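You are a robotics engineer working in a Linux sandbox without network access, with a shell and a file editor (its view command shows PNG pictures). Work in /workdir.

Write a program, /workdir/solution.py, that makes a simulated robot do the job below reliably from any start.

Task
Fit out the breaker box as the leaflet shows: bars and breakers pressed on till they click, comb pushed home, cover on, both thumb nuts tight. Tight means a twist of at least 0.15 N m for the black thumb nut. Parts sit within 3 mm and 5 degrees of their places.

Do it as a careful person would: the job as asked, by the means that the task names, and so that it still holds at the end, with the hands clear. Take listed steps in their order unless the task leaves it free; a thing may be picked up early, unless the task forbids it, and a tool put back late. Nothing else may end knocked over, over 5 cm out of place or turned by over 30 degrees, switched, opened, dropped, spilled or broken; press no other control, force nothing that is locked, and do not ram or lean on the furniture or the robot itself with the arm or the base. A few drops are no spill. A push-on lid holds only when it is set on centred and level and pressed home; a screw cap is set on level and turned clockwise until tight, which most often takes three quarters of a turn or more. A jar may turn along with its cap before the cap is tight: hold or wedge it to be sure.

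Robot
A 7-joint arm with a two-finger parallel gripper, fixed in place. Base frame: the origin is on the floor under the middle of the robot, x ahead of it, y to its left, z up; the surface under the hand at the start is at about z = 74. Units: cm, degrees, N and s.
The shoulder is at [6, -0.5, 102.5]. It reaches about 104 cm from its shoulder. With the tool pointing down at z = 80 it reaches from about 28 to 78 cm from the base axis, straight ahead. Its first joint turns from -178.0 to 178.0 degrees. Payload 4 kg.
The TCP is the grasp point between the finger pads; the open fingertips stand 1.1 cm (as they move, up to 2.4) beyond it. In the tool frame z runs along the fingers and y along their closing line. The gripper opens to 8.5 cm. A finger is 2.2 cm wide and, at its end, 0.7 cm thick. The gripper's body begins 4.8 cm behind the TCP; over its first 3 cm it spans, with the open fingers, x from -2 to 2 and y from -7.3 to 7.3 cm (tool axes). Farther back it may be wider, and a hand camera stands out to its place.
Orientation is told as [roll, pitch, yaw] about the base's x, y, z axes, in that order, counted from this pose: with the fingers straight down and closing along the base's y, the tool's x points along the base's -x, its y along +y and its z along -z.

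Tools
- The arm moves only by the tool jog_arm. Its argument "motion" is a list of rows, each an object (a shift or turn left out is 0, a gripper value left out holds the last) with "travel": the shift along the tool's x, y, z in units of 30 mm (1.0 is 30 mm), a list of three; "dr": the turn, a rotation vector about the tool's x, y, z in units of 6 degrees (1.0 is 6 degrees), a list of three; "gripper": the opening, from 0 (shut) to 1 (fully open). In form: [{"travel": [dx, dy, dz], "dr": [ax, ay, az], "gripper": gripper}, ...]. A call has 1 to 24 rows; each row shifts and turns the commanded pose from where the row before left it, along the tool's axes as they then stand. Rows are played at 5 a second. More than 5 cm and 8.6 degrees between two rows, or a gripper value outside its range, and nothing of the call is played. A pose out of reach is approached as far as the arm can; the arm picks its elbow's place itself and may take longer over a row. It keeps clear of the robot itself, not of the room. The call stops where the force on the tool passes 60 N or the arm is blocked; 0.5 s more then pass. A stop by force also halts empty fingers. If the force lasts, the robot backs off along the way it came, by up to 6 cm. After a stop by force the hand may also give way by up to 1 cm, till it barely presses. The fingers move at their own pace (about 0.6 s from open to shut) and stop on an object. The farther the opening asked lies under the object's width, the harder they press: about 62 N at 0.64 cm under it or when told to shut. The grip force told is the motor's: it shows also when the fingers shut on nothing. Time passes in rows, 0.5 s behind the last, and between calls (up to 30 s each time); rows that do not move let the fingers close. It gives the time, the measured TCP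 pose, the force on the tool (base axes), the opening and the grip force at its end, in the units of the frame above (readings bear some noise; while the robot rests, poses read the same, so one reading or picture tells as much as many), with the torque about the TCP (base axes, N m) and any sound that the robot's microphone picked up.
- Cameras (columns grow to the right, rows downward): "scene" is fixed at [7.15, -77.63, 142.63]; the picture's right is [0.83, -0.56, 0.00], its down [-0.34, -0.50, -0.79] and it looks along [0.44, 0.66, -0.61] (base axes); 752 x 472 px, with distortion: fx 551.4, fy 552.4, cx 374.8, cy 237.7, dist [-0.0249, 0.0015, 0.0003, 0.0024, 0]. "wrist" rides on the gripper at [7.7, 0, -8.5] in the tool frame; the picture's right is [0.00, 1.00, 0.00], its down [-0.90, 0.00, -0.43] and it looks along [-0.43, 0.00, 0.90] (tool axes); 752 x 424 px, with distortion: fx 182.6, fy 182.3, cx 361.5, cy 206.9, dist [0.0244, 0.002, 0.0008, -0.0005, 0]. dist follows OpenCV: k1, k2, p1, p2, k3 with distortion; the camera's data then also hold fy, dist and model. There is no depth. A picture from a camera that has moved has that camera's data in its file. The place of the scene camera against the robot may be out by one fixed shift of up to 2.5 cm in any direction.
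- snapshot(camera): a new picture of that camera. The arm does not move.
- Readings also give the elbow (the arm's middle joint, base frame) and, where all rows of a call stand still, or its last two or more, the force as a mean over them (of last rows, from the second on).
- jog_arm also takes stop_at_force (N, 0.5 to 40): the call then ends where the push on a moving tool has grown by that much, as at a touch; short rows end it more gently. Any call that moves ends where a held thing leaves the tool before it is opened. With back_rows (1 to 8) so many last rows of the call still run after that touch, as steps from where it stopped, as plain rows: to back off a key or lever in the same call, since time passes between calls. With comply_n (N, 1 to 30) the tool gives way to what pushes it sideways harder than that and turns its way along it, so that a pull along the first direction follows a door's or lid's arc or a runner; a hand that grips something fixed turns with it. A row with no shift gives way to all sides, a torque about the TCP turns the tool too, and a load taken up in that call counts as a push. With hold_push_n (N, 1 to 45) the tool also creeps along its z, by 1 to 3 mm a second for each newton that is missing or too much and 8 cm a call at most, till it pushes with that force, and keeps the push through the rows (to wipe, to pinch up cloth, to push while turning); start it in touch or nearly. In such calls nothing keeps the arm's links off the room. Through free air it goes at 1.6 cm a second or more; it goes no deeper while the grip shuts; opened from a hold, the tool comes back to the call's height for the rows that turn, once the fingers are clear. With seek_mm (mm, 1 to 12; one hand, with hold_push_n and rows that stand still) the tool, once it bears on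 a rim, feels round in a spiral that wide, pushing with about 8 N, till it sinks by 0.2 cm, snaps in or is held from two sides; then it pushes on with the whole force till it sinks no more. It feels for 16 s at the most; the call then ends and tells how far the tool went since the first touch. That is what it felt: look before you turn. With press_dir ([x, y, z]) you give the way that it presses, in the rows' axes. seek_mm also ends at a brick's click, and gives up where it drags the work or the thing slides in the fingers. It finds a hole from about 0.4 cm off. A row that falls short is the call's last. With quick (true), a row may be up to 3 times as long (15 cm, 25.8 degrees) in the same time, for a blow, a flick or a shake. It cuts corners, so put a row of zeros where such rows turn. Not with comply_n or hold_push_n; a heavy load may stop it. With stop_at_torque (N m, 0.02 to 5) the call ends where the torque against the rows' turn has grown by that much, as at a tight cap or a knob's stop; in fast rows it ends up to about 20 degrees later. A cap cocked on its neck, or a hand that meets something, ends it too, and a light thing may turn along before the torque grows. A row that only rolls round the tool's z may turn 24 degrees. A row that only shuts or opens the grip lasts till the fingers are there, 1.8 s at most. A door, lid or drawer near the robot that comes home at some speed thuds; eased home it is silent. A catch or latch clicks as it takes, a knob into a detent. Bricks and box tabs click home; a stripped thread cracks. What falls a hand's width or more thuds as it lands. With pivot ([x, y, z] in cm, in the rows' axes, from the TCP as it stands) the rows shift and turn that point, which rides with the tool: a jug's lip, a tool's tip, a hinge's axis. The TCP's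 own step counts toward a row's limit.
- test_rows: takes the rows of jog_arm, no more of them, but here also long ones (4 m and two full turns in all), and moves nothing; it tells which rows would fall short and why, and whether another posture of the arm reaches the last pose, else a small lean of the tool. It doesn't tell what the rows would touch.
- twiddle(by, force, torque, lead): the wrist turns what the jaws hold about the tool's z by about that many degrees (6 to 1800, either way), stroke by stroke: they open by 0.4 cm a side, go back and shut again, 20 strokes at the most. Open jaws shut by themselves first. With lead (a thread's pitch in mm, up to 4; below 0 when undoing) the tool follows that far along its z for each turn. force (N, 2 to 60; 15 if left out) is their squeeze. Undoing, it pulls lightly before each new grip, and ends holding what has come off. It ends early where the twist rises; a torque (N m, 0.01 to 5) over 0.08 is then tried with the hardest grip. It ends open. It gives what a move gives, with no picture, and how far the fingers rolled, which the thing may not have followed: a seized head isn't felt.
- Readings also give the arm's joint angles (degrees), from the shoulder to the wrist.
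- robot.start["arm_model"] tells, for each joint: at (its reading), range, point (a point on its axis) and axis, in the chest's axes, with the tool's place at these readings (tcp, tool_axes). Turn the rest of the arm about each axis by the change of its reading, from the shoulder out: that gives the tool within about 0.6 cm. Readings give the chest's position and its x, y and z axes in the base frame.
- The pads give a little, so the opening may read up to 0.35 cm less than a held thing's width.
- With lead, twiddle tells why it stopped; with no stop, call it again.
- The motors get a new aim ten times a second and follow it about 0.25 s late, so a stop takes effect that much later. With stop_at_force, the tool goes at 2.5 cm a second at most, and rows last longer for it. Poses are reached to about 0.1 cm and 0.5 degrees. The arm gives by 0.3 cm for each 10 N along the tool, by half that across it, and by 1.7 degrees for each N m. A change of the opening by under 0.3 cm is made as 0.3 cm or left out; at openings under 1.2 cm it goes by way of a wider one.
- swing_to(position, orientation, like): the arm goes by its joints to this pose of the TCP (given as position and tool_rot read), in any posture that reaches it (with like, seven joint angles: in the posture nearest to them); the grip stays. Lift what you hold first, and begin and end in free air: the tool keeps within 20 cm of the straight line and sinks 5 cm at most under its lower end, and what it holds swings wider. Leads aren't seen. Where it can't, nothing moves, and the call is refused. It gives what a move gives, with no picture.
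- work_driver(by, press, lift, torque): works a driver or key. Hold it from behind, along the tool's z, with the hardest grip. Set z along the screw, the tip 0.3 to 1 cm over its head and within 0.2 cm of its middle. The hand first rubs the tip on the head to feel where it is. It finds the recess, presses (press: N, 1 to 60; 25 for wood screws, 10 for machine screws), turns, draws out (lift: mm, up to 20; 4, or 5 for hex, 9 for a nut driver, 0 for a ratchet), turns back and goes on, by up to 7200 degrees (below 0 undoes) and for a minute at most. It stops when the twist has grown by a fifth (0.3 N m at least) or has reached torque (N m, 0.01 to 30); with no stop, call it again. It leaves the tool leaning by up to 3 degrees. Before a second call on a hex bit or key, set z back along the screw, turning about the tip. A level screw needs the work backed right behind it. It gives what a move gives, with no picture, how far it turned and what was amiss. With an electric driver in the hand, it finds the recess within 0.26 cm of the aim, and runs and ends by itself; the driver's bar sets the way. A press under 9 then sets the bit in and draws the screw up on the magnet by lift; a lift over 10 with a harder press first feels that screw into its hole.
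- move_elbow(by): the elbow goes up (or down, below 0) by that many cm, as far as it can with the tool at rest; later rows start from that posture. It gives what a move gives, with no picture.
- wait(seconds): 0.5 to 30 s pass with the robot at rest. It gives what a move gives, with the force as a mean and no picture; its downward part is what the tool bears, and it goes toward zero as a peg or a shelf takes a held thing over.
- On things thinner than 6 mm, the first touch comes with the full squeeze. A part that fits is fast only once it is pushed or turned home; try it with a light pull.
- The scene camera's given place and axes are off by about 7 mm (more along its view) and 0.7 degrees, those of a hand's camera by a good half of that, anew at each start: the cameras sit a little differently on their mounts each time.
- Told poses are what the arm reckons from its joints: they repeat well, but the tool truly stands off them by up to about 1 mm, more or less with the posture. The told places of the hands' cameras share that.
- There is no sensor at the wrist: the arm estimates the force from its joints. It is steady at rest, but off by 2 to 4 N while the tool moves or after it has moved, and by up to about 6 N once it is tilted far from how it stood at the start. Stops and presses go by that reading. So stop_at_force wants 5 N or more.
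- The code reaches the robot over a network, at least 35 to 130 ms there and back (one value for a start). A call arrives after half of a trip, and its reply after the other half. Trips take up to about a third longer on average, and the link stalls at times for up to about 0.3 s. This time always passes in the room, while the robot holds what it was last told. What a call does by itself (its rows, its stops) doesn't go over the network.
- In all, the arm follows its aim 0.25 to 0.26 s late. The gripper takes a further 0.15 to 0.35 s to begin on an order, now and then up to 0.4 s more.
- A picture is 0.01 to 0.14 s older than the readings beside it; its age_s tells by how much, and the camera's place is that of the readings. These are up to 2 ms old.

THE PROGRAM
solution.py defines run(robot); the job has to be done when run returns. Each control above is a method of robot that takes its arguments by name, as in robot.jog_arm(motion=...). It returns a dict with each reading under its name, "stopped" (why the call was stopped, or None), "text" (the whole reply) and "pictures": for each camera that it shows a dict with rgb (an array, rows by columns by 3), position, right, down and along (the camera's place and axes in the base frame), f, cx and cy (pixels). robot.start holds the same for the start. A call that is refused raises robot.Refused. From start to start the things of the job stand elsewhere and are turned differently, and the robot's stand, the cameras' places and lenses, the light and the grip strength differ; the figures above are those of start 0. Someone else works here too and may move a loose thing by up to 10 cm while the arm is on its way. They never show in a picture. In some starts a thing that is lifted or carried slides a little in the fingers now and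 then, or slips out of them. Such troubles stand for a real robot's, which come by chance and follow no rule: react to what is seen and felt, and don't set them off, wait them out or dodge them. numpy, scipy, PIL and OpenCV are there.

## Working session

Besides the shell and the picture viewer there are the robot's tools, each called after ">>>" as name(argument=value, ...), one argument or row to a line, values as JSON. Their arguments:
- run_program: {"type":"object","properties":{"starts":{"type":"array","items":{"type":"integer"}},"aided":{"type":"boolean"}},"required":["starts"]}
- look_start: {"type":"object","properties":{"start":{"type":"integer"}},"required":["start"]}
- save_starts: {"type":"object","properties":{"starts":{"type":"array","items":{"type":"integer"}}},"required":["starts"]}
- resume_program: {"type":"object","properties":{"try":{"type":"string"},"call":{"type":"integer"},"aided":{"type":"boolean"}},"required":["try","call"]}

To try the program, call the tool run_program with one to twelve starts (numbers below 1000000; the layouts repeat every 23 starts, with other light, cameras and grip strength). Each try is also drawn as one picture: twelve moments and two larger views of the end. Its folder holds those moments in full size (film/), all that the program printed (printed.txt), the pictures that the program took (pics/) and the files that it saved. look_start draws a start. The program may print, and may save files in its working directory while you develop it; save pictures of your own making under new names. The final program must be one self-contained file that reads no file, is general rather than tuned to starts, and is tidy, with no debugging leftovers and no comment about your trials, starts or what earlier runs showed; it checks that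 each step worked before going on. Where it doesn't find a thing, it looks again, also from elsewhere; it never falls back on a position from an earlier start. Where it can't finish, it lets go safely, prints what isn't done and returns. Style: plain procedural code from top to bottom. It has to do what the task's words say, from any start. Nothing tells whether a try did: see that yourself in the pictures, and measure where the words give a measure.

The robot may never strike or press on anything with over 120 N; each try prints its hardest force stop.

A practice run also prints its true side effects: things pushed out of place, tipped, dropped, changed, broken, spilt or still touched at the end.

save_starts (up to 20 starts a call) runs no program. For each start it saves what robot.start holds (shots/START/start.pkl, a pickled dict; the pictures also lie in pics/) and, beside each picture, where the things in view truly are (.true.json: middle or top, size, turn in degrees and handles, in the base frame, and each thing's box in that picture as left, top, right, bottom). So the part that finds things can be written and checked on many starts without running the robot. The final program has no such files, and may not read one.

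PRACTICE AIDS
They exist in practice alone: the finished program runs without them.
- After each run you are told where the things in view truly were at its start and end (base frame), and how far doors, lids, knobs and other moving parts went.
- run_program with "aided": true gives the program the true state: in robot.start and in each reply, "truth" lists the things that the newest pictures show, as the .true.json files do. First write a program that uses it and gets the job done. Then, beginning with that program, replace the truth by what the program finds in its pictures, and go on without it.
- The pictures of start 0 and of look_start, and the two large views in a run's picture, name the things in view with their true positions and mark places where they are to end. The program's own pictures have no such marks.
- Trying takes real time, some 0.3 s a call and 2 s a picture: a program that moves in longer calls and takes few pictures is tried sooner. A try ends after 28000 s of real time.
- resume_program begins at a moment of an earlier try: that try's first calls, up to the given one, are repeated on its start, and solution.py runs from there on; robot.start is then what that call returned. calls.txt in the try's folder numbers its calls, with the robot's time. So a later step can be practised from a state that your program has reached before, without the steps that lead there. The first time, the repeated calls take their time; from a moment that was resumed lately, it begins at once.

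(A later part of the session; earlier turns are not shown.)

```bash
cd /workdir; cat src/30_vision.py; cat dev_log.py; cat dv.py
```

```text
# ---------------------------------------------------------------- pictures and model fitting

def project(view, points):
    """Pixels of points in the base frame."""
    local = apply(inverse(view['told'] @ world['mount']), points)
    depth = np.maximum(local[..., 2], 0.5)
    x, y = np.clip(local[..., 0] / depth, -4, 4), np.clip(local[..., 1] / depth, -4, 4)
    fx, fy, cx, cy, k1, k2, p1, p2 = view['lens']
    r2 = x * x + y * y
    gain = 1 + k1 * r2 + k2 * r2 * r2
    return np.stack([(x * gain + 2 * p1 * x * y + p2 * (r2 + 2 * x * x)) * fx + cx,
                     (y * gain + p1 * (r2 + 2 * y * y) + 2 * p2 * x * y) * fy + cy], -1)


def eye(view):
    return (view['told'] @ world['mount'])[:3, 3]


def sample(image, pixels):
    """Values of an image at pixels of any shape; zero outside."""
    flat = pixels.reshape(-1, 2).astype(np.float32)
    grid = np.pad(flat, ((0, 1024 - len(flat) % 1024), (0, 0))).reshape(-1, 1024, 2)
    values = cv2.remap(image, grid, None, cv2.INTER_LINEAR)
    return values.reshape((-1,) + image.shape[2:])[:len(flat)].reshape(pixels.shape[:-1] + image.shape[2:])


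def make_view(picture):
    """A picture of the hand camera with the gripper masked out."""
    axes = Rotation.from_matrix(np.column_stack([picture['right'], picture['down'], picture['along']])).as_matrix()
    view = {'told': frame(picture['position'], axes), 'rgb': picture['rgb'],
            'lens': (picture['f'], picture['fy'], picture['cx'], picture['cy'], *picture['dist'][:4])}
    view['free'] = np.zeros(view['rgb'].shape[:2], np.float32)
    view['free'][4:int(picture['cy'] + 0.54 * picture['fy']), 4:-4] = 1
    mask_out(view, hand_solids(world['width'])[:10], world['tcp'])
    balance(view)
    return view


def mask_out(view, solids, pose):
    hidden = np.zeros(view['free'].shape, np.uint8)
    for box in apply(pose, corners(solids)):
        cv2.fillConvexPoly(hidden, cv2.convexHull(np.round(project(view, box)).astype(np.int32)), 1)
    view['free'] *= 1 - cv2.dilate(hidden, np.ones((7, 7)))


def balance(view):
    """Sets a view's colours relative to the table's, which takes out the exposure and the colour cast."""
    rgb = view['rgb'].astype(np.float32)
    pixels = project(view, table_grid((world['front'], -60), (world['foot'], 60))[::3, ::3])
    colours = sample(rgb, pixels[sample(view['free'], pixels) > 0.99])
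    colours = colours[(colours.mean(1) > 45) & (colours.max(1) < 240)]
    if len(colours) > 40:
        blueness = colours[:, 2] / (colours[:, 0] + 5)
        world['table colour'] = np.median(colours[blueness >= np.percentile(blueness, 75)], 0)
    view['image'] = rgb / world['table colour']


def cast(origin, rays, bodies):
    """What the rays meet first: distance in ray lengths, body, paint and the face's normal."""
    depth = np.full(len(rays), np.inf)
    owner = np.full(len(rays), -1)
    paint = np.full(len(rays), TABLE)
    normal = np.tile(Z, (len(rays), 1))
    length = np.linalg.norm(rays, axis=1)
    for index, (solids, pose) in enumerate(bodies):
        low, high = solids[:, 0:6:2], solids[:, 1:6:2]
        middle = apply(pose, (low.min(0) + high.max(0)) / 2) - origin
        radius = np.linalg.norm(high.max(0) - low.min(0)) / 2
        near = np.flatnonzero(middle @ middle - (rays @ middle / length) ** 2 < radius ** 2)
        if not len(near):
            continue
        start = apply(inverse(pose), origin)
        way = (rays[near] @ pose[:3, :3] + 1e-9)[:, None]
        a, b = (low - start) / way, (high - start) / way
        enter, leave = np.minimum(a, b), np.maximum(a, b)
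        for k in np.flatnonzero(solids[:, 7]):
            off, flat = start[:2] - (low[k, :2] + high[k, :2]) / 2, way[:, 0, :2]
            square, dot = (flat ** 2).sum(1), flat @ off
            root = dot ** 2 - square * (off @ off - ((high[k, 0] - low[k, 0]) / 2) ** 2)
            half = np.where(root > 0, np.sqrt(np.abs(root)), -1e6)
            enter[:, k, :2], leave[:, k, :2] = ((-dot - half) / square)[:, None], ((-dot + half) / square)[:, None]
        hit = enter.max(2)
        hit = np.where((hit < leave.min(2)) & (hit > 0), hit, np.inf)
        first = hit.argmin(1)
        won = np.flatnonzero(hit[np.arange(len(near)), first] < depth[near])
        rows, first = near[won], first[won]
        depth[rows], owner[rows], paint[rows] = hit[won, first], index, solids[first, 6]
        normal[rows] = pose[:3, :3].T[enter[won, first].argmax(1)]
    normal *= -np.sign((normal * rays).sum(1, keepdims=True))
    return depth, owner, paint, normal


def outline(solids, viewpoint, spacing):
    """Points along the edges of the solids, and the edges' directions."""
    points, ways = [], []
    for solid in solids[solids[:, 6] < LIGHT_PRINT]:
        low, high = solid[0:6:2], solid[1:6:2]
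        levels = (low[2], high[2]) if high[2] - low[2] > 0.05 else (high[2],)
        lines = []
        if solid[7]:
            middle, radius = (low + high) / 2 * [1, 1, 0], (high[0] - low[0]) / 2
            angles = np.linspace(0, 2 * np.pi, max(8, int(2 * np.pi * radius / spacing)), endpoint=False)
            ring = np.stack([np.cos(angles), np.sin(angles), 0 * angles], 1)
            for z in levels:
                points.append(middle + radius * ring + z * Z)
                ways.append(np.cross(Z, ring))
            toward = (viewpoint - middle) * [1, 1, 0]
            if np.linalg.norm(toward) > 1.5 * radius:
                spread = np.degrees(np.arccos(radius / np.linalg.norm(toward)))
                lines = [(middle + turn(Z, s) @ unit(toward) * radius + low[2] * Z, 2) for s in (spread, -spread)]
        else:
            lines += [((low[0], y, z), 0) for y in (low[1], high[1]) for z in levels]
            lines += [((x, low[1], z), 1) for x in (low[0], high[0]) for z in levels]
            lines += [((x, y, low[2]), 2) for x in (low[0], high[0]) for y in (low[1], high[1])]
        for start, axis in lines:
            size = high[axis] - low[axis]
            if size > 0.3:
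                count = max(1, int(size / spacing))
                points.append(start + np.outer((np.arange(count) + 0.5) * size / count, np.eye(3)[axis]))
                ways.append(np.tile(np.eye(3)[axis], (count, 1)))
    return np.vstack(points), np.vstack(ways)


def expected_edges(view, solids, pose, others):
    """The edges of a body that a picture should show, each with the contrast it should have."""
    origin = eye(view)
    spacing = max(0.2, np.linalg.norm(origin - pose[:3, 3]) / 55)
    local, ways = outline(solids, apply(inverse(pose), origin), spacing)
    points, ways = apply(pose, local), ways @ pose[:3, :3].T
    pixels = project(view, points)
    along = project(view, points + 0.01 * ways) - pixels
    keep = (sample(view['free'], pixels) > 0.99) & (np.linalg.norm(along, axis=1) * spacing > 0.008)
    points, ways, pixels, along = points[keep], ways[keep], pixels[keep], along[keep]
    across = unit(along)[:, ::-1] * [1, -1]
    side = unit(np.cross(ways, points - origin))
    rate = ((project(view, points + 0.01 * side) - pixels) * across).sum(1) * 100
    offsets = np.array([-1.8, -0.05, 0.05, 1.8])[:, None, None] * (side / rate[:, None])
    rays = points - origin + offsets
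    depth, owner, paint, normal = cast(origin, rays.reshape(-1, 3), [(solids, pose)] + others)
    depth, owner, paint, normal = depth.reshape(4, -1), owner.reshape(4, -1), paint.reshape(4, -1), normal.reshape(4, -1, 3)
    depth = np.where(owner < 0, np.abs((TABLE_Z - origin[2]) / rays[..., 2]), depth)
    shade = PAINTS[paint] * (0.75 + 0.25 * normal[..., 2:])
    even = [(paint[i] == paint[i + 1]) & ((normal[i] * normal[i + 1]).sum(1) > 0.9) for i in range(3)]
    seen = (np.abs(np.minimum(depth[1], depth[2]) - 1) < 0.004) & ((owner[1] == 0) | (owner[2] == 0))
    step = np.maximum(depth[1], depth[2]) > 1.03
    keep = seen & (~even[1] | step) & even[0] & even[2]
    # Shadows blur the edges in hollow corners and those against the table.
    hollow = (1 / depth[0] + 1 / depth[3] > 2.002) & ~step
    clearness = np.where(hollow, 0.3, np.where((paint[1] == TABLE) | (paint[2] == TABLE), 0.6, 1))
    return {'points': points[keep], 'pixels': pixels[keep], 'across': across[keep], 'clearness': clearness[keep],
            'contrast': (shade[2] - shade[1])[keep], 'same': (paint[1] == paint[2])[keep]}


def find_edges(view, edges, reach):
    """How far across each expected edge the picture has one, and how strong that is."""
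    offsets = np.arange(-reach - 1.5, reach + 1.6, 0.5)
    across, rows = edges['across'], np.arange(len(edges['across']))
    line = edges['pixels'][:, None] + offsets[None, :, None] * across[:, None]
    along = (across[:, ::-1] * [1, -1])[:, None]
    profile = sum(sample(view['image'], line + k * along) for k in (-1, 0, 1)) / 3
    level = profile.mean((1, 2), keepdims=True) + 0.02
    profile = (profile / level) ** 1.5 * level / 1.5 / (0.35 + 0.8 * level)
    slope = (profile[:, 4:] - profile[:, :-4]) * 0.5 + (profile[:, 3:-1] - profile[:, 1:-3])
    offsets = offsets[3:-3]
    signed = (slope * unit(edges['contrast'])[:, None]).sum(2)
    sure = (np.linalg.norm(edges['contrast'], axis=1) > 0.6) & ~edges['same']
    response = np.where(sure[:, None], signed, np.linalg.norm(slope, axis=2))
    left, middle, right = response[:, :-2], response[:, 1:-1], response[:, 2:]
    peaks = np.sqrt(np.where((middle >= left) & (middle > right), np.maximum(middle, 0), 0))
    centre = np.zeros(len(rows))
    if reach > 3:
        # All edges first vote for one common shift of the picture.
        shifts = np.mgrid[-reach:reach + 0.1, -reach:reach + 0.1].reshape(2, -1)
        shifts = across @ shifts[:, np.linalg.norm(shifts, axis=0) <= reach - 1]
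        votes = peaks @ np.exp(-0.5 * ((offsets[:, None] - offsets) / 1.2) ** 2)
        centre = shifts[:, votes[rows[:, None], np.round((shifts - offsets[0]) * 2).astype(int)].sum(0).argmax()]
    best = (peaks * np.exp(-0.5 * ((offsets - centre[:, None]) / min(reach, 3)) ** 2)).argmax(1)
    left, middle, right = left[rows, best], middle[rows, best], right[rows, best]
    fine = np.clip(0.25 * (right - left) / np.maximum(2 * middle - left - right, 1e-6), -0.25, 0.25)
    return offsets[best] + fine, peaks[rows, best] ** 2


# ======== development logging (never part of the final file)
import pickle as _pk, time as _time, traceback as _tb
_L = open('log.txt', 'w'); _J = open('joints.txt', 'w'); _S = {'calls': 0, 't': 0, 'pics': 0, 'looks': [], 'truth': [], 'states': {}}
def _log(*a): print(f"{_S['calls']:4d} {_S['t']:5.0f}", *a, file=_L, flush=True)
def _r(v, n=2): return ' '.join(f"{x:.{n}f}" for x in np.ravel(v))
def _six(p): return _r(p[:3, 3]) + ' /' + _r(twist(p[:3, :3]), 1)
def _dropping(kw):
    n = world['held']; rng = _S.setdefault('rng', np.random.default_rng(int(abs(world['joints']).sum() * 10) + _DROP))
    if not n or n == 'base' or n in _S.setdefault('dropped', set()) or 'travel' not in kw['motion'][0]: return False
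    left = _S.setdefault('left', {}); left.setdefault(n, rng.uniform(0.5, 7.5)); rows = kw['motion']
    for i, r in enumerate(rows):
        dt = max(0.2, 3 * np.linalg.norm(r['travel']) / 2.5 * ('stop_at_force' in kw))
        if left[n] < dt:
            g = min(1.0, (world['width'] + 1.0) / 8.5)
            if dt > 0.3: kw['motion'] = rows[:i] + [dict(r, travel=[x * left[n] / dt for x in r['travel']], dr=[0, 0, 0]), {'gripper': g}]
            else: kw['motion'] = rows[:i] + [dict(q, gripper=g) for q in rows[i:i + 3]]
            _S['dropped'].add(n); return True
        left[n] -= dt
    return False
class _Robot:
    def __init__(s, r): s.r = r; s.start = r.start; s.Refused = r.Refused
    def __getattr__(s, k):
        def call(**kw):
            if _DROP and k == 'jog_arm' and _dropping(kw): 
                rep = s.r.jog_arm(**kw); _S['calls'] += 2; _log('DROP', world['held'], rep['position'], 'row', len(kw['motion']), 'slow' if 'stop_at_force' in kw else '')
                rep = s.r.jog_arm(motion=[{'gripper': 0.0}]); _S['calls'] += 1; s.r.wait(seconds=1); rep['grip_width'] = 0.0; _S['calls'] -= 0
                return rep
            if _DROP and k == 'twiddle': return dict(s.r.wait(seconds=0.5), stopped='torque asked for')
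            rep = getattr(s.r, k)(**kw); _S['calls'] += 1; _S['t'] = rep.get('time_s', _S['t'])
            if 'joint angles' in rep: _print(_S['calls'], k, len(kw.get('motion', [])), _S['t'], rep['position'], rep['tool_rot'], rep['joint angles'], rep['force'], rep['grip_width'], file=_J, flush=True)
            if k == 'snapshot': _S['pics'] += 1; _S['truth'] = rep.get('truth', []); _S['pic'] = rep['pictures']['wrist']
            if k == 'twiddle': _log('twiddle', kw, rep['stopped'], rep.get('fingers rolled'), rep.get('strokes'), rep['position'], rep['tool_rot'], rep['ft_torque'])
            if k == 'twiddle' and 'truth' in rep:
                tr = s.r.snapshot(camera='wrist').get('truth', []); _S['calls'] += 1; b = [t for t in tr if 'base' in t['name']]; c = [t for t in tr if 'comb' in t['name']]
                if b and c: _log('COMB', _r((apply(inverse(frame(np.array(b[0]['centre']) - 3.8 * Z, turn(Z, b[0]['yaw']))), c[0]['centre']) - SEATS['comb'])[:2]), c[0]['centre'], c[0]['yaw'], 'base', b[0]['centre'], b[0]['yaw'], 'nuts', [(t['centre'], t['yaw']) for t in tr if 'nut' in t['name']])
            if kw.get('seek_mm'): _log('seek', rep['position'], rep['force'], rep['text'][-330:].replace('\n', ' | '))
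            if k == 'test_rows' and 'would fall short' in rep: _log('short', len(kw['motion']), str(rep['would fall short'])[:150])
            if k == 'jog_arm' and (rep['stopped'] and 'changed by as much' not in rep['stopped'] or any('out of reach' in q for q in rep)): _log('STOP', rep['stopped'], [(q, rep[q]) for q in rep if 'out of reach' in q], rep['position'], rep['joint angles'], rep['force'])
            if rep.get('heard'): _log('heard', rep['heard'], 'F', rep['force'])
            return rep
        return call
_TN = {'base': 'base', 'cover': 'cover', 'comb': 'comb', 'blue bar': 'blue', 'green bar': 'green', 'main switch': 'red', 'earth leakage unit': 'leak', 'white breaker': 'white', 'black breaker': 'black b'}
def _true(name, pose):
    key = _TN.get(name) or ('nut' if 'nut' in name else 'grey'); c = middle_of(name, pose) if name != 'base' else apply(pose, [0, 0, 3.8])
    ts = [t for t in _S['truth'] if key in t['name']]
    if not ts: return ''
    t = min(ts, key=lambda t: np.linalg.norm(c - t['centre']))
    return f"err[{_r(c - t['centre'])}" + (f" {wrap(2 * (heading(pose[:3, 0]) - t['yaw'])) / 2:.0f}" if 'nut' not in name and abs(pose[2, 0]) < .5 else '') + ']'
def _wrap(name, after, before=None):
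    f = globals()[name]
    def g(*a, **k):
        b = before(*a, **k) if before else None
        out = f(*a, **k); after(out, b, *a, **k); return out
    globals()[name] = g
def _state(): return {k: (dict(v) if isinstance(v, dict) else list(v) if isinstance(v, list) else v) for k, v in world.items() if k != 'robot'}
def _view_after(view, b):
    _S['looks'].append(dict(world=_state(), base=SOLIDS['base'], pic={k: v for k, v in _S['pic'].items() if k != 'rgb'}, png=cv2.imencode('.webp', _S['pic']['rgb'][:320], [cv2.IMWRITE_WEBP_QUALITY, 101])[1], truth=_S['truth'], call=_S['calls'], asked=_S.pop('asked', None))); _S['view'] = view
_wrap('take_view', _view_after)
def _look_before(*names): _S['asked'] = names; return len(_S['looks'])
def _look_after(ok, i, *names):
    old = _S['looks'][i]['world']; out = []
    if ok:
        for n in ([old['held']] if old['held'] else []) + list(names):
            d = inverse(old['tcp']) @ world['poses'][n] @ inverse(old['poses'][n]) @ old['tcp']; p = inverse(old['poses'][n]) @ world['poses'][n]
            q, e = support(n, world['poses'][n], [_S['view']]); out.append(f"{n}{'*' if n == old['held'] else ''} q{q:.2f}/{e} d[{_six(p)}] {_true(n, world['poses'][n])}")
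    _log(f'look#{i}', ok, ' | '.join(out))
_wrap('look', _look_after, _look_before)
_wrap('find', lambda out, b, name, *a: _log('find', name, f'q{out[0]:.2f}', _r(middle_of(name, out[1]), 1) + ' up ' + _r(out[1][2, :3], 0) + f' yaw {heading(out[1][:3, 0]):.0f}' if out[1] is not None else ''))
def _fallen_after(out, b, name, *a):
    if out[1] is None: return _log('fallen', name, 'none')
    _log('fallen', name, f'q{out[0]:.2f}', _r(middle_of(name, out[1]), 1), 'up', _r(out[1][2, :3], 1))
_wrap('find_fallen', _fallen_after)
def _scan_after(out, b, ys, height):
    if not world['plans']: return
    for n in world['lost']:
        key = _TN.get(n) or ('nut' if 'nut' in n else 'grey'); known = [middle_of(m, p) for m, p in world['poses'].items()] + [apply(world['poses']['base'], SEATS[m]) + middle_of(m, np.eye(4)) for m in SEATS if 'base' in world['poses'] and m not in world['poses'] and m not in world['lost']]
        ts = {tuple(t['centre']): t['tilt'] for l in _S['looks'][-len(out):] for t in l['truth'] if key in t['name'] and min(np.linalg.norm(c - t['centre']) for c in known) > 0.6}
        _log(f"scan#{len(_S['looks']) - len(out)}:{len(out)} truth", n, ts, 'in base', [_r(apply(inverse(world['poses']['base']), c), 1) for c in ts if 'base' in world['poses']])
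_wrap('scan', _scan_after)
_wrap('search', lambda *a: None, lambda: world['lost'] and _log('SEARCH', world['lost']))
_wrap('unwind', lambda *a: _log('unwind', world['joints']))
_wrap('survey', lambda *a: _log('survey', _r([world['front'], world['foot']], 1), 'mount', _six(world['mount'])))
_wrap('lower', lambda out, b, pose, force=7, way=0: _log(f'lower {out:.2f} F', _r(world['force'], 0), 'xy', _r((world['tcp'] - pose)[:2, 3])))
_wrap('rub', lambda *a: _log('rub z', _r(world['tcp'][2, 3] - a[1]), 'F', _r(world['force'], 0)), lambda o: world['tcp'][2, 3])
_wrap('press_till_click', lambda out, b, w: _log('press', out, 'sank', _r(b - world['tcp'][2, 3]), 'F', _r(world['force'], 0), 'at', _six(inverse(world['poses']['base']) @ world['poses'][world['held']]) if world['held'] else ''), lambda w: world['tcp'][2, 3])
_wrap('set_fingers', lambda out, b, w: w == 0 and _log('shut', world['width']))
def _grip_before(s):
    a = world['poses'][s['name']] @ s['pick']; b = s['place'] @ s['tool'] if 'place' in s else a
    _log(f"GRIP {s['name']} w{s['width']:.1f} h{s['handicap']:.0f} at {_r(a[:3, 3], 0)} t{tilt_of(a):.0f} r{roll_of(a):.0f} > {'seat' if s.get('seat') is not None else _r(b[:3, 3], 0)} t{tilt_of(b):.0f} r{roll_of(b):.0f}")
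_wrap('approach', lambda *a: None, _grip_before)
_wrap('roll_comb', lambda out, b, s: _log('rolled', s['roll'], 'F', _r(world['force'], 0), 'up', _r(world['poses']['comb'][2, :3], 1)))
_wrap('plan_push', lambda out, b, n: _log('PUSH', n, _r(middle_of(n, world['poses'][n]), 1), 'up', _r(world['poses'][n][2, :3], 1), 'from', _r(out[0][:3, 3], 1), 'to', _r(out[1][:3, 3], 1), f't{tilt_of(out[0]):.0f}'))
def _part_before(name): _S['states'][name] = (_S['calls'], _state(), SOLIDS['base']); _log('=====', name)
_wrap('fit_part', lambda *a: None, _part_before)
_print = print
def print(*a, **k):
    if 'file' in k: return _print(*a, **k)
    _log('PRINT', *a)
    if not str(a[0]).startswith('Trying'): _print(*a)
_run = run
def run(robot):
    global survey, SEATS
    t0 = _time.time()
    try:
        if _RESUME:
            def survey():
                world.update(_RESUME[1]); SOLIDS['base'] = _RESUME[2]; _S['calls'] = _RESUME[0]
            part = fit_part
            globals()['fit_part'] = lambda name: part(name) if name in world['poses'] else None
        if _DROP:
            part3 = fit_part
            def tolerant(name):
                try: part3(name)
                except Stuck as e:
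                    _log('GAVE UP', name, e)
                    for m in world['lost'] + [name] * (not world['held']): world['poses'].pop(m, None)
                    _S.setdefault('gone', set()).update(world['lost']); world['lost'] = []
                    if 'base' not in world['poses']: raise
            globals()['fit_part'] = lambda name: tolerant(name) if name in world['poses'] else None
            globals()['check_nut'] = lambda name: None
        if _UNTIL:
            part2 = fit_part; names = list(SEATS)
            globals()['fit_part'] = lambda name: part2(name) if names.index(name) <= names.index(_UNTIL) else None
        _run(_Robot(robot))
    except Exception:
        _log(_tb.format_exc()); _print(_tb.format_exc()[-400:])
    finally:
        _log('END real', round(_time.time() - t0), 'cpu', round(_time.process_time()))
        _pk.dump({'looks': _S['looks'], 'states': _S['states']}, open('looks.pkl', 'wb'))
import pickle,glob,sys,time
from sv import grid
for f in sorted(glob.glob('src/[1-8]*.py')): exec(compile(open(f).read(),f,'exec'))
world.update(missed=[],blocked=[],part=None,mount=np.eye(4),poses={},front=36,foot=84,held=None,plans=0,links=(42.07,31.44,30.95),shoulder=np.array([6,0,102.47]),width=8.5)
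def mk(s):
    world['tcp']=s['tcp']; world['width']=s['width']; return make_view(s)
TN={'base':'base','cover':'cover','comb':'comb','blue':'blue bar','green':'green bar','red':'main switch','leak':'earth leakage unit','white':'white breaker','black b':'black breaker','grey':'grey breaker','nut':'nut'}
def truth(L):
    T={}
    for t in {(t['name'],tuple(t['centre'])):t for d in L for t in d['truth']}.values():
        for k,n in TN.items():
            if k in t['name']:
                if n in('grey breaker','nut'): n=('second ' if 'first '+n in T else 'first ')+n
                T[n]=t; break
    return T
centre=middle_of
def show(v,n,p,k=4,pad=8):
    e=expected_edges(v,SOLIDS[n],p,bodies_but(n))
    if not len(e['pixels']): return np.zeros((9,9,3),np.uint8)
    off,st=find_edges(v,e,2); lo=np.maximum(e['pixels'].min(0).astype(int)-pad,0); hi=e['pixels'].max(0).astype(int)+pad
    im=cv2.resize(np.ascontiguousarray(v['rgb'][lo[1]:hi[1],lo[0]:hi[0],::-1]),None,fx=k,fy=k,interpolation=cv2.INTER_CUBIC)
    im=cv2.LUT(im,(255*(np.arange(256)/255)**0.7).astype(np.uint8))
    for q,o,s in zip(e['pixels'],off,st): cv2.circle(im,tuple(np.round((q-lo+.5)*k-.5).astype(int)),1,(0,255,0) if s>.1 and abs(o)<.8 else (0,0,255) if s>.1 else (255,0,255),-1)
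    return im
def load(run):
    L=pickle.load(open(f'runs/{run}/looks.pkl','rb'))['looks']
    for l in L:
        im=np.zeros((424,752,3),np.uint8); im[:320]=cv2.imdecode(l['png'],1); l['pic']['rgb']=im
    return L
def enter(l):
    world.update({k:(dict(v) if isinstance(v,dict) else list(v) if isinstance(v,list) else v) for k,v in l['world'].items()}); SOLIDS['base']=np.vstack([MODELS['base']]+[MODELS[n]+np.r_[np.repeat(SEATS[n],2),0,0] for n in SEATS if len(l['base'])>24 and n not in world['poses'] and n not in world['lost']])
    return make_view(l['pic'])
def r_(v,n=2): return ' '.join(f"{x:.{n}f}" for x in np.ravel(v))
def six(p): return r_(p[:3,3])+' /'+r_(twist(p[:3,:3]),2)
```

```bash
cd /workdir; ls runs | tail -30; cat dr2.py; cat fake.py; cat ts.py; cat ed.py
```

```text
033_start47
034_start47
035_start47
036_start48
036_start53
036_start57
037_start66
037_start74
037_start77
037_start78
037_start79
037_start81
037_start82
037_start84
037_start87
037_start88
037_start90
037_start91
038_start103
038_start106
038_start108
038_start109
038_start81
038_start92
038_start93
038_start94
038_start95
038_start96
038_start98
038_start99
import glob,re,sys
tot=ok=0
for f in sorted(glob.glob(f'runs/{sys.argv[1]}_start*/log.txt'),key=lambda f:int(f.split('start')[1][:-8])):
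    L=open(f).read().split('\n'); print('##',f[9:-8], [l[-90:] for l in L if 'Error' in l][:1])
    for i,l in enumerate(L):
        m=re.search(r'DROP (.*?) \[(.*?)\]',l)
        if not m: continue
        n=m.group(1); p=[round(float(x)) for x in m.group(2).split(',')]; end=next((j for j in range(i+1,len(L)) if '=====' in L[j] or 'END' in L[j]),len(L)); seg=L[i+1:end]
        sc=next((x for x in seg if 'scan#' in x and n in x),''); t=re.search(r'scan#(\S+).*\{(.*)\}',sc)
        out=next((x.split('GAVE UP')[1].replace(n,'').strip()[:30] for x in seg if 'GAVE UP' in x),'ok'); tot+=1; ok+=out=='ok'
        g=sum('GRIP' in x for x in seg); s=sum('Trying' in x for x in seg)-1; pu=sum('PUSH' in x for x in seg); sc_=sum('SEARCH' in x for x in seg)
        if out!='ok' or s>0 or pu or g>4 or sc_>3: print(l[:4],n.replace('breaker','').replace('earth leakage unit','elu')[:11].ljust(11),*p,'S' if 'slow' in l else '-',t and t.group(1),t and t.group(2).replace('(','').replace(')','').replace(',',''),f'| g{g} sb{s} pu{pu} se{sc_} |',out)
print(ok,tot)
"""A kinematic stand-in that replays a survey's finds; only to catch plain errors."""
import pickle,sys,os
src=open('solution.py').read(); os.makedirs('/tmp/fk',exist_ok=True); w=pickle.load(open(f'runs/021_start{sys.argv[1]}/found.pkl','rb')); L=pickle.load(open(f'runs/021_start{sys.argv[1]}/views.pkl','rb')); st=pickle.load(open('shots/0/start.pkl','rb')); os.chdir('/tmp/fk')
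exec(compile(src,'/workdir/solution.py','exec'))
class R:
    class Refused(Exception): pass
    def __init__(s):
        s.start=st; s.p=frame(st['position'],DOWN); s.w=8.5; s.t=0; s.P=dict(w['poses']); s.held=None; s.tw=0
    def rep(s,**k):
        if s.held: s.P[s.held[0]]=s.p@s.held[1]
        return dict(dict(stopped=None,time_s=s.t,position=s.p[:3,3].tolist(),tool_rot=Rotation.from_matrix(s.p[:3,:3]@DOWN).as_euler('xyz',degrees=True).tolist(),force=[0,0,0],elbow=[0,0,0],ft_torque=[0,0,0],grip_width=s.w,**{'joint angles':[0,0,0,0,0,0,float(roll_of(s.p))]}),**k)
    def jog_arm(s,motion,**k):
        assert 1<=len(motion)<=24; fr=sys._getframe; heard={}
        names=[]; f=fr()
        while f: names.append(f); f=f.f_back
        for r in motion:
            t=3*np.array(r.get('travel',[0,0,0])); d=6*np.array(r.get('dr',[0,0,0])); assert np.linalg.norm(t)<=5 and np.linalg.norm(d)<=8.6
            s.p=s.p@nudge(np.r_[t,d]); s.t+=.2 if 'stop_at_force' not in k else max(.2,np.linalg.norm(t)/2.5)
            if spare_reach(s.p)<0: _log('FAKE out of reach',s.p[:3,3])
            if 'gripper' in r:
                s.w=8.5*r['gripper']; g=[f for f in names if f.f_code.co_name=='grip' and 'step' in f.f_locals]
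                if s.held: n=s.held[0]; s.P[n]=world['poses'][n]
                s.held=None
                if s.w==0 and g: q=g[0].f_locals['step']; s.w=q['width']; s.held=(q['name'],inverse(q['tool']))
        if any(f.f_code.co_name=='press_till_click' for f in names):
            heard={'heard':'snap'}; n=s.held and s.held[0]
            if n: s.P[n]=s.P['base']@frame(SEATS[n]); s.held=None
        if any(f.f_code.co_name=='push_comb' for f in names) and k.get('stop_at_force')==9: s.P['comb']=world['poses']['comb']=s.P['base']@frame(SEATS['comb'])
        s.t+=.5; return s.rep(**heard)
    def swing_to(s,position,orientation,like): s.p=frame(position,turn(Z,orientation[2])@DOWN); return s.rep()
    def wait(s,seconds): s.t+=seconds; return s.rep()
    def test_rows(s,motion): assert len(motion)<=24,len(motion); return {}
    def twiddle(s,**k): s.tw+=1; s.held=None; return s.rep(stopped=None if s.tw%4==1 else 'rose to the torque asked for')
    def snapshot(s,camera):
        d=dict(L[0]); c=inverse(d['tcp'])@frame(d['position'],np.column_stack([d['right'],d['down'],d['along']])); c=s.p@c
        d.update(position=c[:3,3],right=c[:3,0],down=c[:3,1],along=c[:3,2]); v,u=np.mgrid[0:320,0:752]
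        x,y=(u-d['cx'])/d['f'],(v-d['cy'])/d['fy']; x0,y0=x,y
        for i in range(6): r2=x*x+y*y; g=1+d['dist'][0]*r2+d['dist'][1]*r2*r2; x,y=(x0-2*d['dist'][2]*x*y-d['dist'][3]*(r2+2*x*x))/g,(y0-d['dist'][2]*(r2+2*y*y)-2*d['dist'][3]*x*y)/g
        rays=np.stack([x,y,x*0+1],-1).reshape(-1,3)@c[:3,:3].T; out=[]
        for part in np.array_split(rays,12):
            dep,own,paint,nor=cast(c[:3,3],part,[(MODELS[n],p) for n,p in s.P.items()]); col=PAINTS[paint]*(.7+.3*nor[:,2:]); gx=c[0,3]+part[:,0]*(74-c[2,3])/np.minimum(part[:,2],-1e-3)
            col[(own<0)&(gx<w['xe'])]=[.6,.4,.2]; col[(own<0)&(gx>w['xf'])]=[1.5,1.35,1.1]; out.append(col)
        im=np.zeros((424,752,3),np.uint8); im[:320]=cv2.GaussianBlur((np.vstack(out).reshape(320,752,3)*150).clip(0,255).astype(np.float32),(0,0),.7); d['rgb']=im
        return dict(pictures={'wrist':d})
run(R())
"""plans from synthetic toppled poses"""
from dv import *
import dv; dv.within_reach=lambda *p: True
L=load(sys.argv[1]); 
for n,rots in (('comb',(90,180,233)),('first nut',(180,90))):
  for a in rots:
    enter(L[14]); P=world['poses']=dict(world['poses']); world['lost']=[]; world['missed']=[]; world['blocked']=[]; c=middle_of(n,P[n])
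    P[n]=resting(n,turn(Z,heading(P[n][:3,0]))@turn(X,a),*c[:2]); out=[]
    try:
        for i in range(8):
            m=plan_with_room(n); j=m['name']; A=P[j]@m['pick']; b=m['place']@m['tool']
            out.append(f"{j[:5] if j!=n else ''}w{m['width']:.1f} t{tilt_of(A):.0f}>"+(f"t{tilt_of(b):.0f} up{r_(m['place'][2,:3],0)}" if m['seat'] is None else 'S')); P[j]=m['place']
            if 'roll' in m:
                _,e,d=m['roll']; P[j]=laid_flat(j,P[j]@frame(e,turn(X,-d))@inverse(frame(e))); out[-1]+='roll'+r_(P[j][2,:3],0); continue
            if m['seat'] is not None: break
        else: raise Stuck('loop')
    except Stuck as e: out.append('STUCK '+r_(middle_of(n,P[n]),1)+' yaw %.0f'%heading(P[n][:3,0])+' strip '+r_([world['front'],world['foot']],0)+str({k[:9]:r_(middle_of(k,p)[:2],0) for k,p in P.items()}))
    print(n,a,r_(c,0),' | '.join(out).replace('-0 ','0 '),flush=True)
def sub(f,a,b):
    s=open('src/'+f if f[0].isdigit() else f).read(); assert s.count(a)==1,(f,a,s.count(a)); open('src/'+f if f[0].isdigit() else f,'w').write(s.replace(a,b))
```

```bash
cd /workdir; for s in 103 108 109; do echo "#### $s"; awk '/===== cover/{p=1} p' runs/038_start$s/log.txt | head -24 | cut -c1-220; done
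```

```text
#### 103
 733  1450 ===== cover
 735  1450 GRIP cover w1.4 h0 at 72 -28 81 t8 r-69 > seat t8 r-92
 739  1460 look#129 True cover q0.81/435 d[0.08 0.03 0.00 /-0.0 -0.0 0.3] err[0.03 -0.01 0.06 0]
 741  1464 lower -0.06 F 1 0 0 xy -0.03 -0.00
 742  1465 shut 1.4
 746  1470 look#130 True cover* q0.71/398 d[-0.02 -0.12 0.00 /-0.3 -0.1 0.2] err[-0.03 0.06 0.01 0] | base q0.88/223 d[0.03 -0.07 0.00 /-0.0 -0.0 -0.1] err[0.02 0.10 0.01 0]
 748  1488 lower -0.03 F -1 1 0 xy 0.09 0.04
 750  1489 look#131 True cover* q0.86/389 d[0.01 0.06 0.00 /-0.1 0.3 -0.1] err[0.07 0.02 -0.03 0] | base q0.64/185 d[0.02 0.04 -0.00 /0.0 0.0 0.1] err[0.06 0.08 0.01 0]
 754  1494 DROP cover [72.23, 2.32, 83.37] row 5 slow
 756  1500 PRINT Trying again: it slipped out of the fingers
 757  1502 SEARCH ['cover']
 766  1511 scan#132:3 truth cover {} in base []
 766  1511 find cover q0.05 78.1 -13.9 76.8 up -0 0 1 yaw -121
 766  1511 fallen cover q0.92 68.4 0.5 78.6 up -0.0 0.0 1.0
 767  1511 PUSH cover 68.4 0.5 78.6 up -0.0 0.0 1.0 from 75.4 13.8 80.6 to 73.4 10.3 80.6 t15
 768  1542 shut 0.0
 770  1549 lower -0.01 F 0 0 0 xy -0.03 0.03
 772  1553 SEARCH ['cover']
 781  1560 scan#135:3 truth cover {} in base []
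 781  1560 find cover q0.06 78.3 -14.0 76.8 up -0 -0 1 yaw -120
 781  1560 fallen cover q0.88 68.3 0.6 78.6 up 0.0 0.0 1.0
 782  1560 PUSH cover 68.3 0.6 78.6 up 0.0 0.0 1.0 from 75.4 13.9 80.6 to 73.4 10.5 80.6 t15
 783  1591 shut 0.0
 785  1596 lower -0.08 F -2 0 0 xy 0.03 -0.11
#### 108
 874  1743 ===== cover
 876  1743 GRIP cover w1.4 h0 at 70 -39 81 t15 r-49 > seat t15 r-81
 880  1753 look#144 True cover q0.91/351 d[-0.00 -0.03 0.00 /-0.0 -0.0 0.1] err[-0.07 0.02 0.06 0]
 882  1758 lower 0.01 F 2 1 2 xy -0.03 0.03
 883  1759 shut 1.4
 887  1764 look#145 True cover* q0.74/371 d[-0.00 -0.21 0.00 /-0.3 -0.1 0.0] err[-0.17 0.05 0.04 -0] | base q0.87/156 d[0.01 -0.00 0.00 /-0.0 -0.0 -0.1] err[-0.05 0.05 0.01 -1]
 889  1782 lower -0.01 F 0 -1 0 xy 0.01 0.00
 891  1782 look#146 True cover* q0.86/368 d[-0.02 0.03 -0.00 /-0.1 0.1 -0.2] err[-0.11 0.03 0.04 -1] | base q0.55/142 d[0.01 0.02 -0.00 /0.0 -0.0 -0.0] err[-0.03 0.04 0.01 -1]
 895  1814 DROP cover [71.44, -8.83, 83.82] row 5 slow
 897  1820 PRINT Trying again: it slipped out of the fingers
 898  1821 SEARCH ['cover']
 907  1830 scan#147:3 truth cover {} in base []
 907  1830 find cover q0.08 77.6 -24.2 76.8 up 0 0 1 yaw -119
 907  1830 fallen cover q0.91 67.4 -9.5 78.6 up 0.0 -0.0 1.0
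 908  1830 PUSH cover 67.4 -9.5 78.6 up 0.0 -0.0 1.0 from 67.4 3.5 80.7 to 67.4 -0.5 80.7 t0
 909  1862 shut 0.0
 911  1870 lower -0.02 F 1 -0 3 xy 0.00 -0.01
 913  1874 SEARCH ['cover']
 922  1882 scan#150:3 truth cover {} in base []
 922  1882 find cover q0.08 77.3 -24.7 76.8 up 0 0 1 yaw -121
 922  1882 fallen cover q0.91 67.4 -9.7 78.6 up -0.0 -0.0 1.0
 923  1882 PUSH cover 67.4 -9.7 78.6 up -0.0 -0.0 1.0 from 76.9 -9.7 81.9 to 72.9 -9.7 81.9 t15
 924  1914 shut 0.0
 926  1918 lower -0.03 F 2 1 3 xy -0.01 -0.08
#### 109
 919  1884 ===== cover
 921  1884 GRIP cover w1.4 h0 at 62 -35 81 t0 r-60 > seat t0 r-85
 925  1895 look#156 True cover q0.89/423 d[0.02 0.00 0.00 /-0.0 -0.0 -0.1] err[-0.10 -0.29 0.06 -0]
 927  1899 lower 0.03 F 0 0 -1 xy -0.02 0.01
 928  1900 shut 1.4
 932  1905 look#157 True cover* q0.88/424 d[-0.09 -0.02 -0.36 /0.1 0.2 -0.1] err[0.04 -0.27 0.00 -0] | base q0.90/193 d[-0.02 -0.00 -0.00 /-0.0 -0.0 -0.2] err[0.05 -0.23 0.02 -0]
 935  1914 DROP cover [62.16, -5.9, 85.92] row 6 slow
 937  1921 PRINT Trying again: it slipped out of the fingers
 937  1921 SEARCH ['cover']
 946  1930 scan#158:3 truth cover {(58.3, -5.5, 78.6): 1} in base ['-0.3 0.0 4.6']
 946  1930 find cover q0.08 68.0 -20.5 76.8 up 0 0 1 yaw -122
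 946  1930 fallen cover q0.91 58.3 -5.8 78.7 up 0.0 -0.0 1.0
 947  1930 PUSH cover 58.3 -5.8 78.7 up 0.0 -0.0 1.0 from 68.2 -5.8 82.0 to 64.2 -5.8 82.0 t0
 948  1962 shut 0.0
 950  1968 lower -0.06 F -2 1 -1 xy 0.03 0.01
 952  1972 SEARCH ['cover']
 961  1981 scan#161:3 truth cover {(58.2, -5.5, 78.5): 0} in base ['-0.3 -0.1 4.5']
 961  1981 find cover q0.09 67.6 -20.6 76.8 up 0 0 1 yaw -119
 961  1981 fallen cover q0.92 58.2 -5.8 78.6 up 0.0 -0.0 1.0
 962  1981 PUSH cover 58.2 -5.8 78.6 up 0.0 -0.0 1.0 from 68.0 -5.8 81.9 to 64.0 -5.8 81.9 t0
 963  2012 shut 0.0
 965  2017 lower 0.01 F -0 0 0 xy -0.02 0.02
 967  2021 SEARCH ['cover']
 976  2030 scan#164:3 truth cover {(58.2, -5.5, 78.5): 0} in base ['-0.3 -0.1 4.5']
```

```bash
cd /workdir; for s in 81 94 92 95 109; do echo "#### $s"; awk '/===== comb/{p=1} /===== cover/{p=0} p' runs/038_start$s/log.txt | awk '/DROP/{p=1} p' | head -22 | cut -c1-200; done
```

```text
#### 81
 884  1875 DROP comb [50.67, -2.11, 86.39] row 1 
 886  1882 PRINT Trying again: it slipped out of the fingers
 886  1882 SEARCH ['comb']
 895  1892 scan#187:3 truth comb {(50.8, -2.1, 76.8): 0} in base ['1.9 -6.3 2.8']
 895  1892 find comb q0.08 43.1 9.2 74.8 up -0 0 1 yaw 90
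 895  1892 fallen comb q0.81 50.8 -2.1 76.9 up 0.0 0.0 1.0
 897  1892 GRIP comb w1.3 h8 at 50 2 80 t2 r-89 > 51 21 78 t0 r-52
 901  1921 look#190 True comb q0.93/83 d[-0.00 -0.01 -0.00 /0.0 -0.0 0.0] err[0.03 -0.04 0.06 -0]
 903  1928 lower -0.06 F 2 1 0 xy 0.03 -0.02
 904  1929 shut 1.31
 908  1934 look#191 True comb* q0.86/96 d[-0.01 0.01 0.00 /0.0 0.0 0.1] err[-0.00 -0.06 0.12 0]
 909  1939 lower 0.16 F 2 0 2 xy 0.12 0.01
 913  1942 GRIP comb w1.7 h0 at 54 17 78 t0 r42 > seat t0 r42
 917  1948 look#192 True comb q0.71/95 d[-0.10 0.06 0.00 /-0.0 -0.0 0.1] err[0.06 0.00 -0.00 -0]
 919  1953 lower -0.01 F 1 1 0 xy -0.03 -0.05
 921  1960 rolled ((0, -0.34, 0), (0, -0.64, 1.6), 90) F 2 1 0 up -0.0 0.0 -1.0
 921  1960 SEARCH ['comb']
 930  1968 scan#193:3 truth comb {(54.9, 18.3, 75.0): 90} in base ['-18.6 -2.2 1.0']
 930  1968 find comb q0.71 55.0 18.2 75.0 up -0 1 0 yaw 149
 930  1968 fallen comb q0.85 55.0 18.3 75.0 up -0.0 1.0 -0.2
 932  1968 GRIP comb w1.7 h0 at 56 19 78 t9 r40 > seat t9 r40
 936  1982 look#196 True comb q0.88/105 d[-0.00 0.00 0.01 /-0.0 0.2 -0.0] err[0.06 -0.05 0.04 -0]
#### 94
 893  1869 DROP comb [47.09, -0.71, 84.75] row 2 slow
 895  1875 PRINT Trying again: it slipped out of the fingers
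 896  1876 SEARCH ['comb']
 905  1885 scan#170:3 truth comb {(47.5, -0.8, 76.8): 0} in base ['1.8 -5.8 2.8']
 905  1885 find comb q0.02 37.9 0.9 74.8 up 0 0 1 yaw 90
 905  1885 fallen comb q0.85 47.4 -0.7 76.9 up 0.0 0.0 1.0
 906  1885 PUSH comb 47.4 -0.7 76.9 up -0.0 0.0 -1.0 from 46.7 -8.0 78.9 to 46.7 -4.0 78.9 t15
 907  1917 shut 0.0
 909  1922 lower -0.01 F 0 1 2 xy -0.02 0.04
 911  1928 SEARCH ['comb']
 920  1935 scan#173:3 truth comb {(47.8, 2.9, 76.8): 0} in base ['-1.9 -5.5 2.8']
 920  1935 find comb q0.09 37.9 9.5 74.8 up -0 0 1 yaw 90
 920  1935 fallen comb q0.85 47.6 3.0 76.9 up 0.0 0.0 1.0
 921  1935 PUSH comb 47.6 3.0 76.9 up -0.0 0.0 -1.0 from 44.0 -3.2 78.9 to 46.0 0.2 78.9 t0
 922  1966 shut 0.0
 924  1972 lower 0.02 F 0 3 3 xy -0.02 -0.00
 926  1978 SEARCH ['comb']
 935  1988 scan#176:3 truth comb {(48.2, 3.0, 76.8): 0} in base ['-2.0 -5.1 2.8']
 935  1988 find comb q0.10 37.9 13.3 74.8 up -0 0 1 yaw 90
 935  1988 fallen comb q0.84 48.0 3.0 76.8 up -0.0 0.0 1.0
 936  1988 PUSH comb 48.0 3.0 76.8 up 0.0 0.0 -1.0 from 44.6 -3.0 78.9 to 46.6 0.5 78.9 t0
 937  2019 shut 0.0
#### 92
 717  1446 DROP comb [51.09, -19.08, 86.68] row 1 
 719  1453 PRINT Trying again: it slipped out of the fingers
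 719  1453 SEARCH ['comb']
 728  1463 scan#125:3 truth comb {(51.6, -19.2, 76.8): 0} in base ['1.9 -5.9 2.8']
 728  1463 find comb q0.00 62.8 -33.8 74.8 up -0 0 1 yaw -0
 728  1463 fallen comb q0.86 51.6 -19.1 77.0 up 0.0 0.0 1.0
 729  1463 PUSH comb 51.6 -19.1 77.0 up -0.0 0.0 -1.0 from 51.6 -11.7 79.7 to 51.6 -15.7 79.7 t0
 730  1495 shut 0.0
 732  1499 lower -0.02 F -1 1 -1 xy 0.03 -0.03
 734  1506 SEARCH ['comb']
 743  1512 scan#128:3 truth comb {(51.2, -21.9, 76.8): 0} in base ['4.6 -6.1 2.8']
 743  1512 find comb q0.00 56.2 -33.7 74.8 up -0 0 1 yaw 0
 743  1512 fallen comb q0.79 51.3 -21.8 76.9 up 0.0 0.0 -1.0
 745  1512 GRIP comb w1.3 h8 at 50 -27 80 t21 r-66 > 59 7 78 t20 r54
 749  1547 look#131 True comb q0.90/71 d[0.06 0.00 0.00 /-0.0 -0.0 0.2] err[0.09 0.19 0.13 0]
 751  1553 lower -0.02 F 0 -0 -0 xy -0.03 0.01
 752  1554 shut 1.28
 756  1561 look#132 True comb* q0.49/35 d[0.01 -0.10 -0.00 /0.0 -0.0 0.0] err[-0.07 -0.15 0.39 -0]
 757  1567 lower 0.15 F -1 1 1 xy 0.04 0.03
 761  1570 GRIP comb w1.7 h0 at 58 2 78 t0 r-32 > seat t0 r-32
 765  1575 look#133 True comb q0.88/104 d[-0.18 0.03 0.00 /0.0 -0.0 -0.1] err[0.01 0.07 -0.00 0]
 767  1580 lower -0.05 F -0 1 -1 xy 0.00 0.02
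#### 95
 632  1222 DROP comb [56.28, -14.22, 84.93] row 2 slow
 634  1228 PRINT Trying again: it slipped out of the fingers
 635  1228 SEARCH ['comb']
 644  1238 scan#110:3 truth comb {(56.7, -12.0, 76.8): 0} in base ['2.0 -5.9 2.8']
 644  1238 find comb q0.10 48.3 -3.8 74.8 up -0 0 1 yaw 90
 644  1238 fallen comb q0.86 56.8 -12.0 76.8 up 0.0 0.0 1.0
 645  1238 PUSH comb 56.8 -12.0 76.8 up -0.0 0.0 -1.0 from 56.8 -4.7 79.5 to 56.8 -8.7 79.5 t0
 646  1270 shut 0.0
 648  1274 lower -0.00 F 1 1 2 xy 0.02 0.05
 650  1280 SEARCH ['comb']
 659  1287 scan#113:3 truth comb {(56.5, -14.9, 76.8): 0} in base ['4.9 -6.1 2.8']
 659  1287 find comb q0.12 48.3 -2.3 74.8 up 0 0 1 yaw 90
 659  1287 fallen comb q0.84 56.5 -14.9 76.8 up 0.0 -0.1 1.0
 661  1287 GRIP comb w1.3 h8 at 56 -19 80 t3 r105 > 60 8 78 t0 r8
 665  1319 look#116 True comb q0.94/93 d[-0.02 -0.05 0.00 /0.0 0.0 0.1] err[-0.03 -0.03 0.04 -0]
 667  1325 lower 0.02 F 1 -1 0 xy -0.01 -0.06
 668  1326 shut 1.31
 672  1332 look#117 True comb* q0.88/98 d[0.21 0.11 -0.00 /-0.0 0.0 -0.1] err[0.07 -0.07 -0.08 0]
 673  1338 lower 0.24 F 0 -0 3 xy 0.04 0.03
 677  1341 GRIP comb w1.7 h0 at 64 10 78 t0 r96 > seat t0 r96
 681  1346 look#118 True comb q0.89/110 d[0.03 0.05 0.00 /0.0 0.0 0.3] err[0.09 -0.14 -0.00 -0]
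 683  1351 lower -0.03 F 0 -1 1 xy -0.00 -0.00
#### 109
 718  1411 DROP comb [51.9, -7.81, 85.23] row 2 slow
 720  1416 PRINT Trying again: it slipped out of the fingers
 721  1417 SEARCH ['comb']
 730  1426 scan#118:3 truth comb {(53.3, -7.4, 76.8): 0} in base ['1.6 -4.9 2.8']
 730  1426 find comb q0.03 43.1 -13.9 74.8 up 0 0 1 yaw 90
 730  1426 fallen comb q0.84 53.1 -7.7 76.6 up 0.0 -1.0 -0.0
 731  1426 PUSH comb 53.1 -7.7 76.6 up 0.0 -1.0 -0.0 from 51.9 -0.4 78.7 to 51.9 -4.4 78.7 t30
 732  1457 shut 0.0
 734  1463 lower -0.04 F -1 2 0 xy 0.04 -0.00
 736  1469 SEARCH ['comb']
 745  1477 scan#121:3 truth comb {(53.5, -11.0, 76.8): 0} in base ['5.2 -4.7 2.8']
 745  1477 find comb q0.04 43.1 -8.2 74.8 up 0 0 1 yaw 90
 745  1477 fallen comb q0.62 52.7 -11.3 76.7 up -0.0 -0.0 1.0
 747  1477 GRIP comb w1.3 h12 at 53 -16 79 t2 r108 > 52 10 77 t0 r-10
 751  1513 look#124 True comb q0.81/94 d[0.00 0.04 0.00 /0.0 0.0 -0.0] err[-0.81 -0.32 -0.08 -0]
 753  1519 lower -0.02 F -3 1 -2 xy -0.02 -0.03
 754  1521 shut 1.31
 755  1522 heard pop F [0.3, 0.1, -3.1]
 758  1527 look#125 True comb* q0.54/109 d[0.17 -0.15 -0.00 /0.0 0.0 0.1] err[-0.04 0.56 0.13 -0]
 759  1534 lower 0.24 F -1 0 2 xy 0.10 0.05
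 763  1537 GRIP comb w1.3 h0 at 57 10 77 t0 r-10 > seat t0 r-82
 767  1540 look#126 True comb q0.65/78 d[0.08 -0.11 -0.00 /-0.0 0.0 0.8] err[0.03 0.59 -0.00 -0]
```

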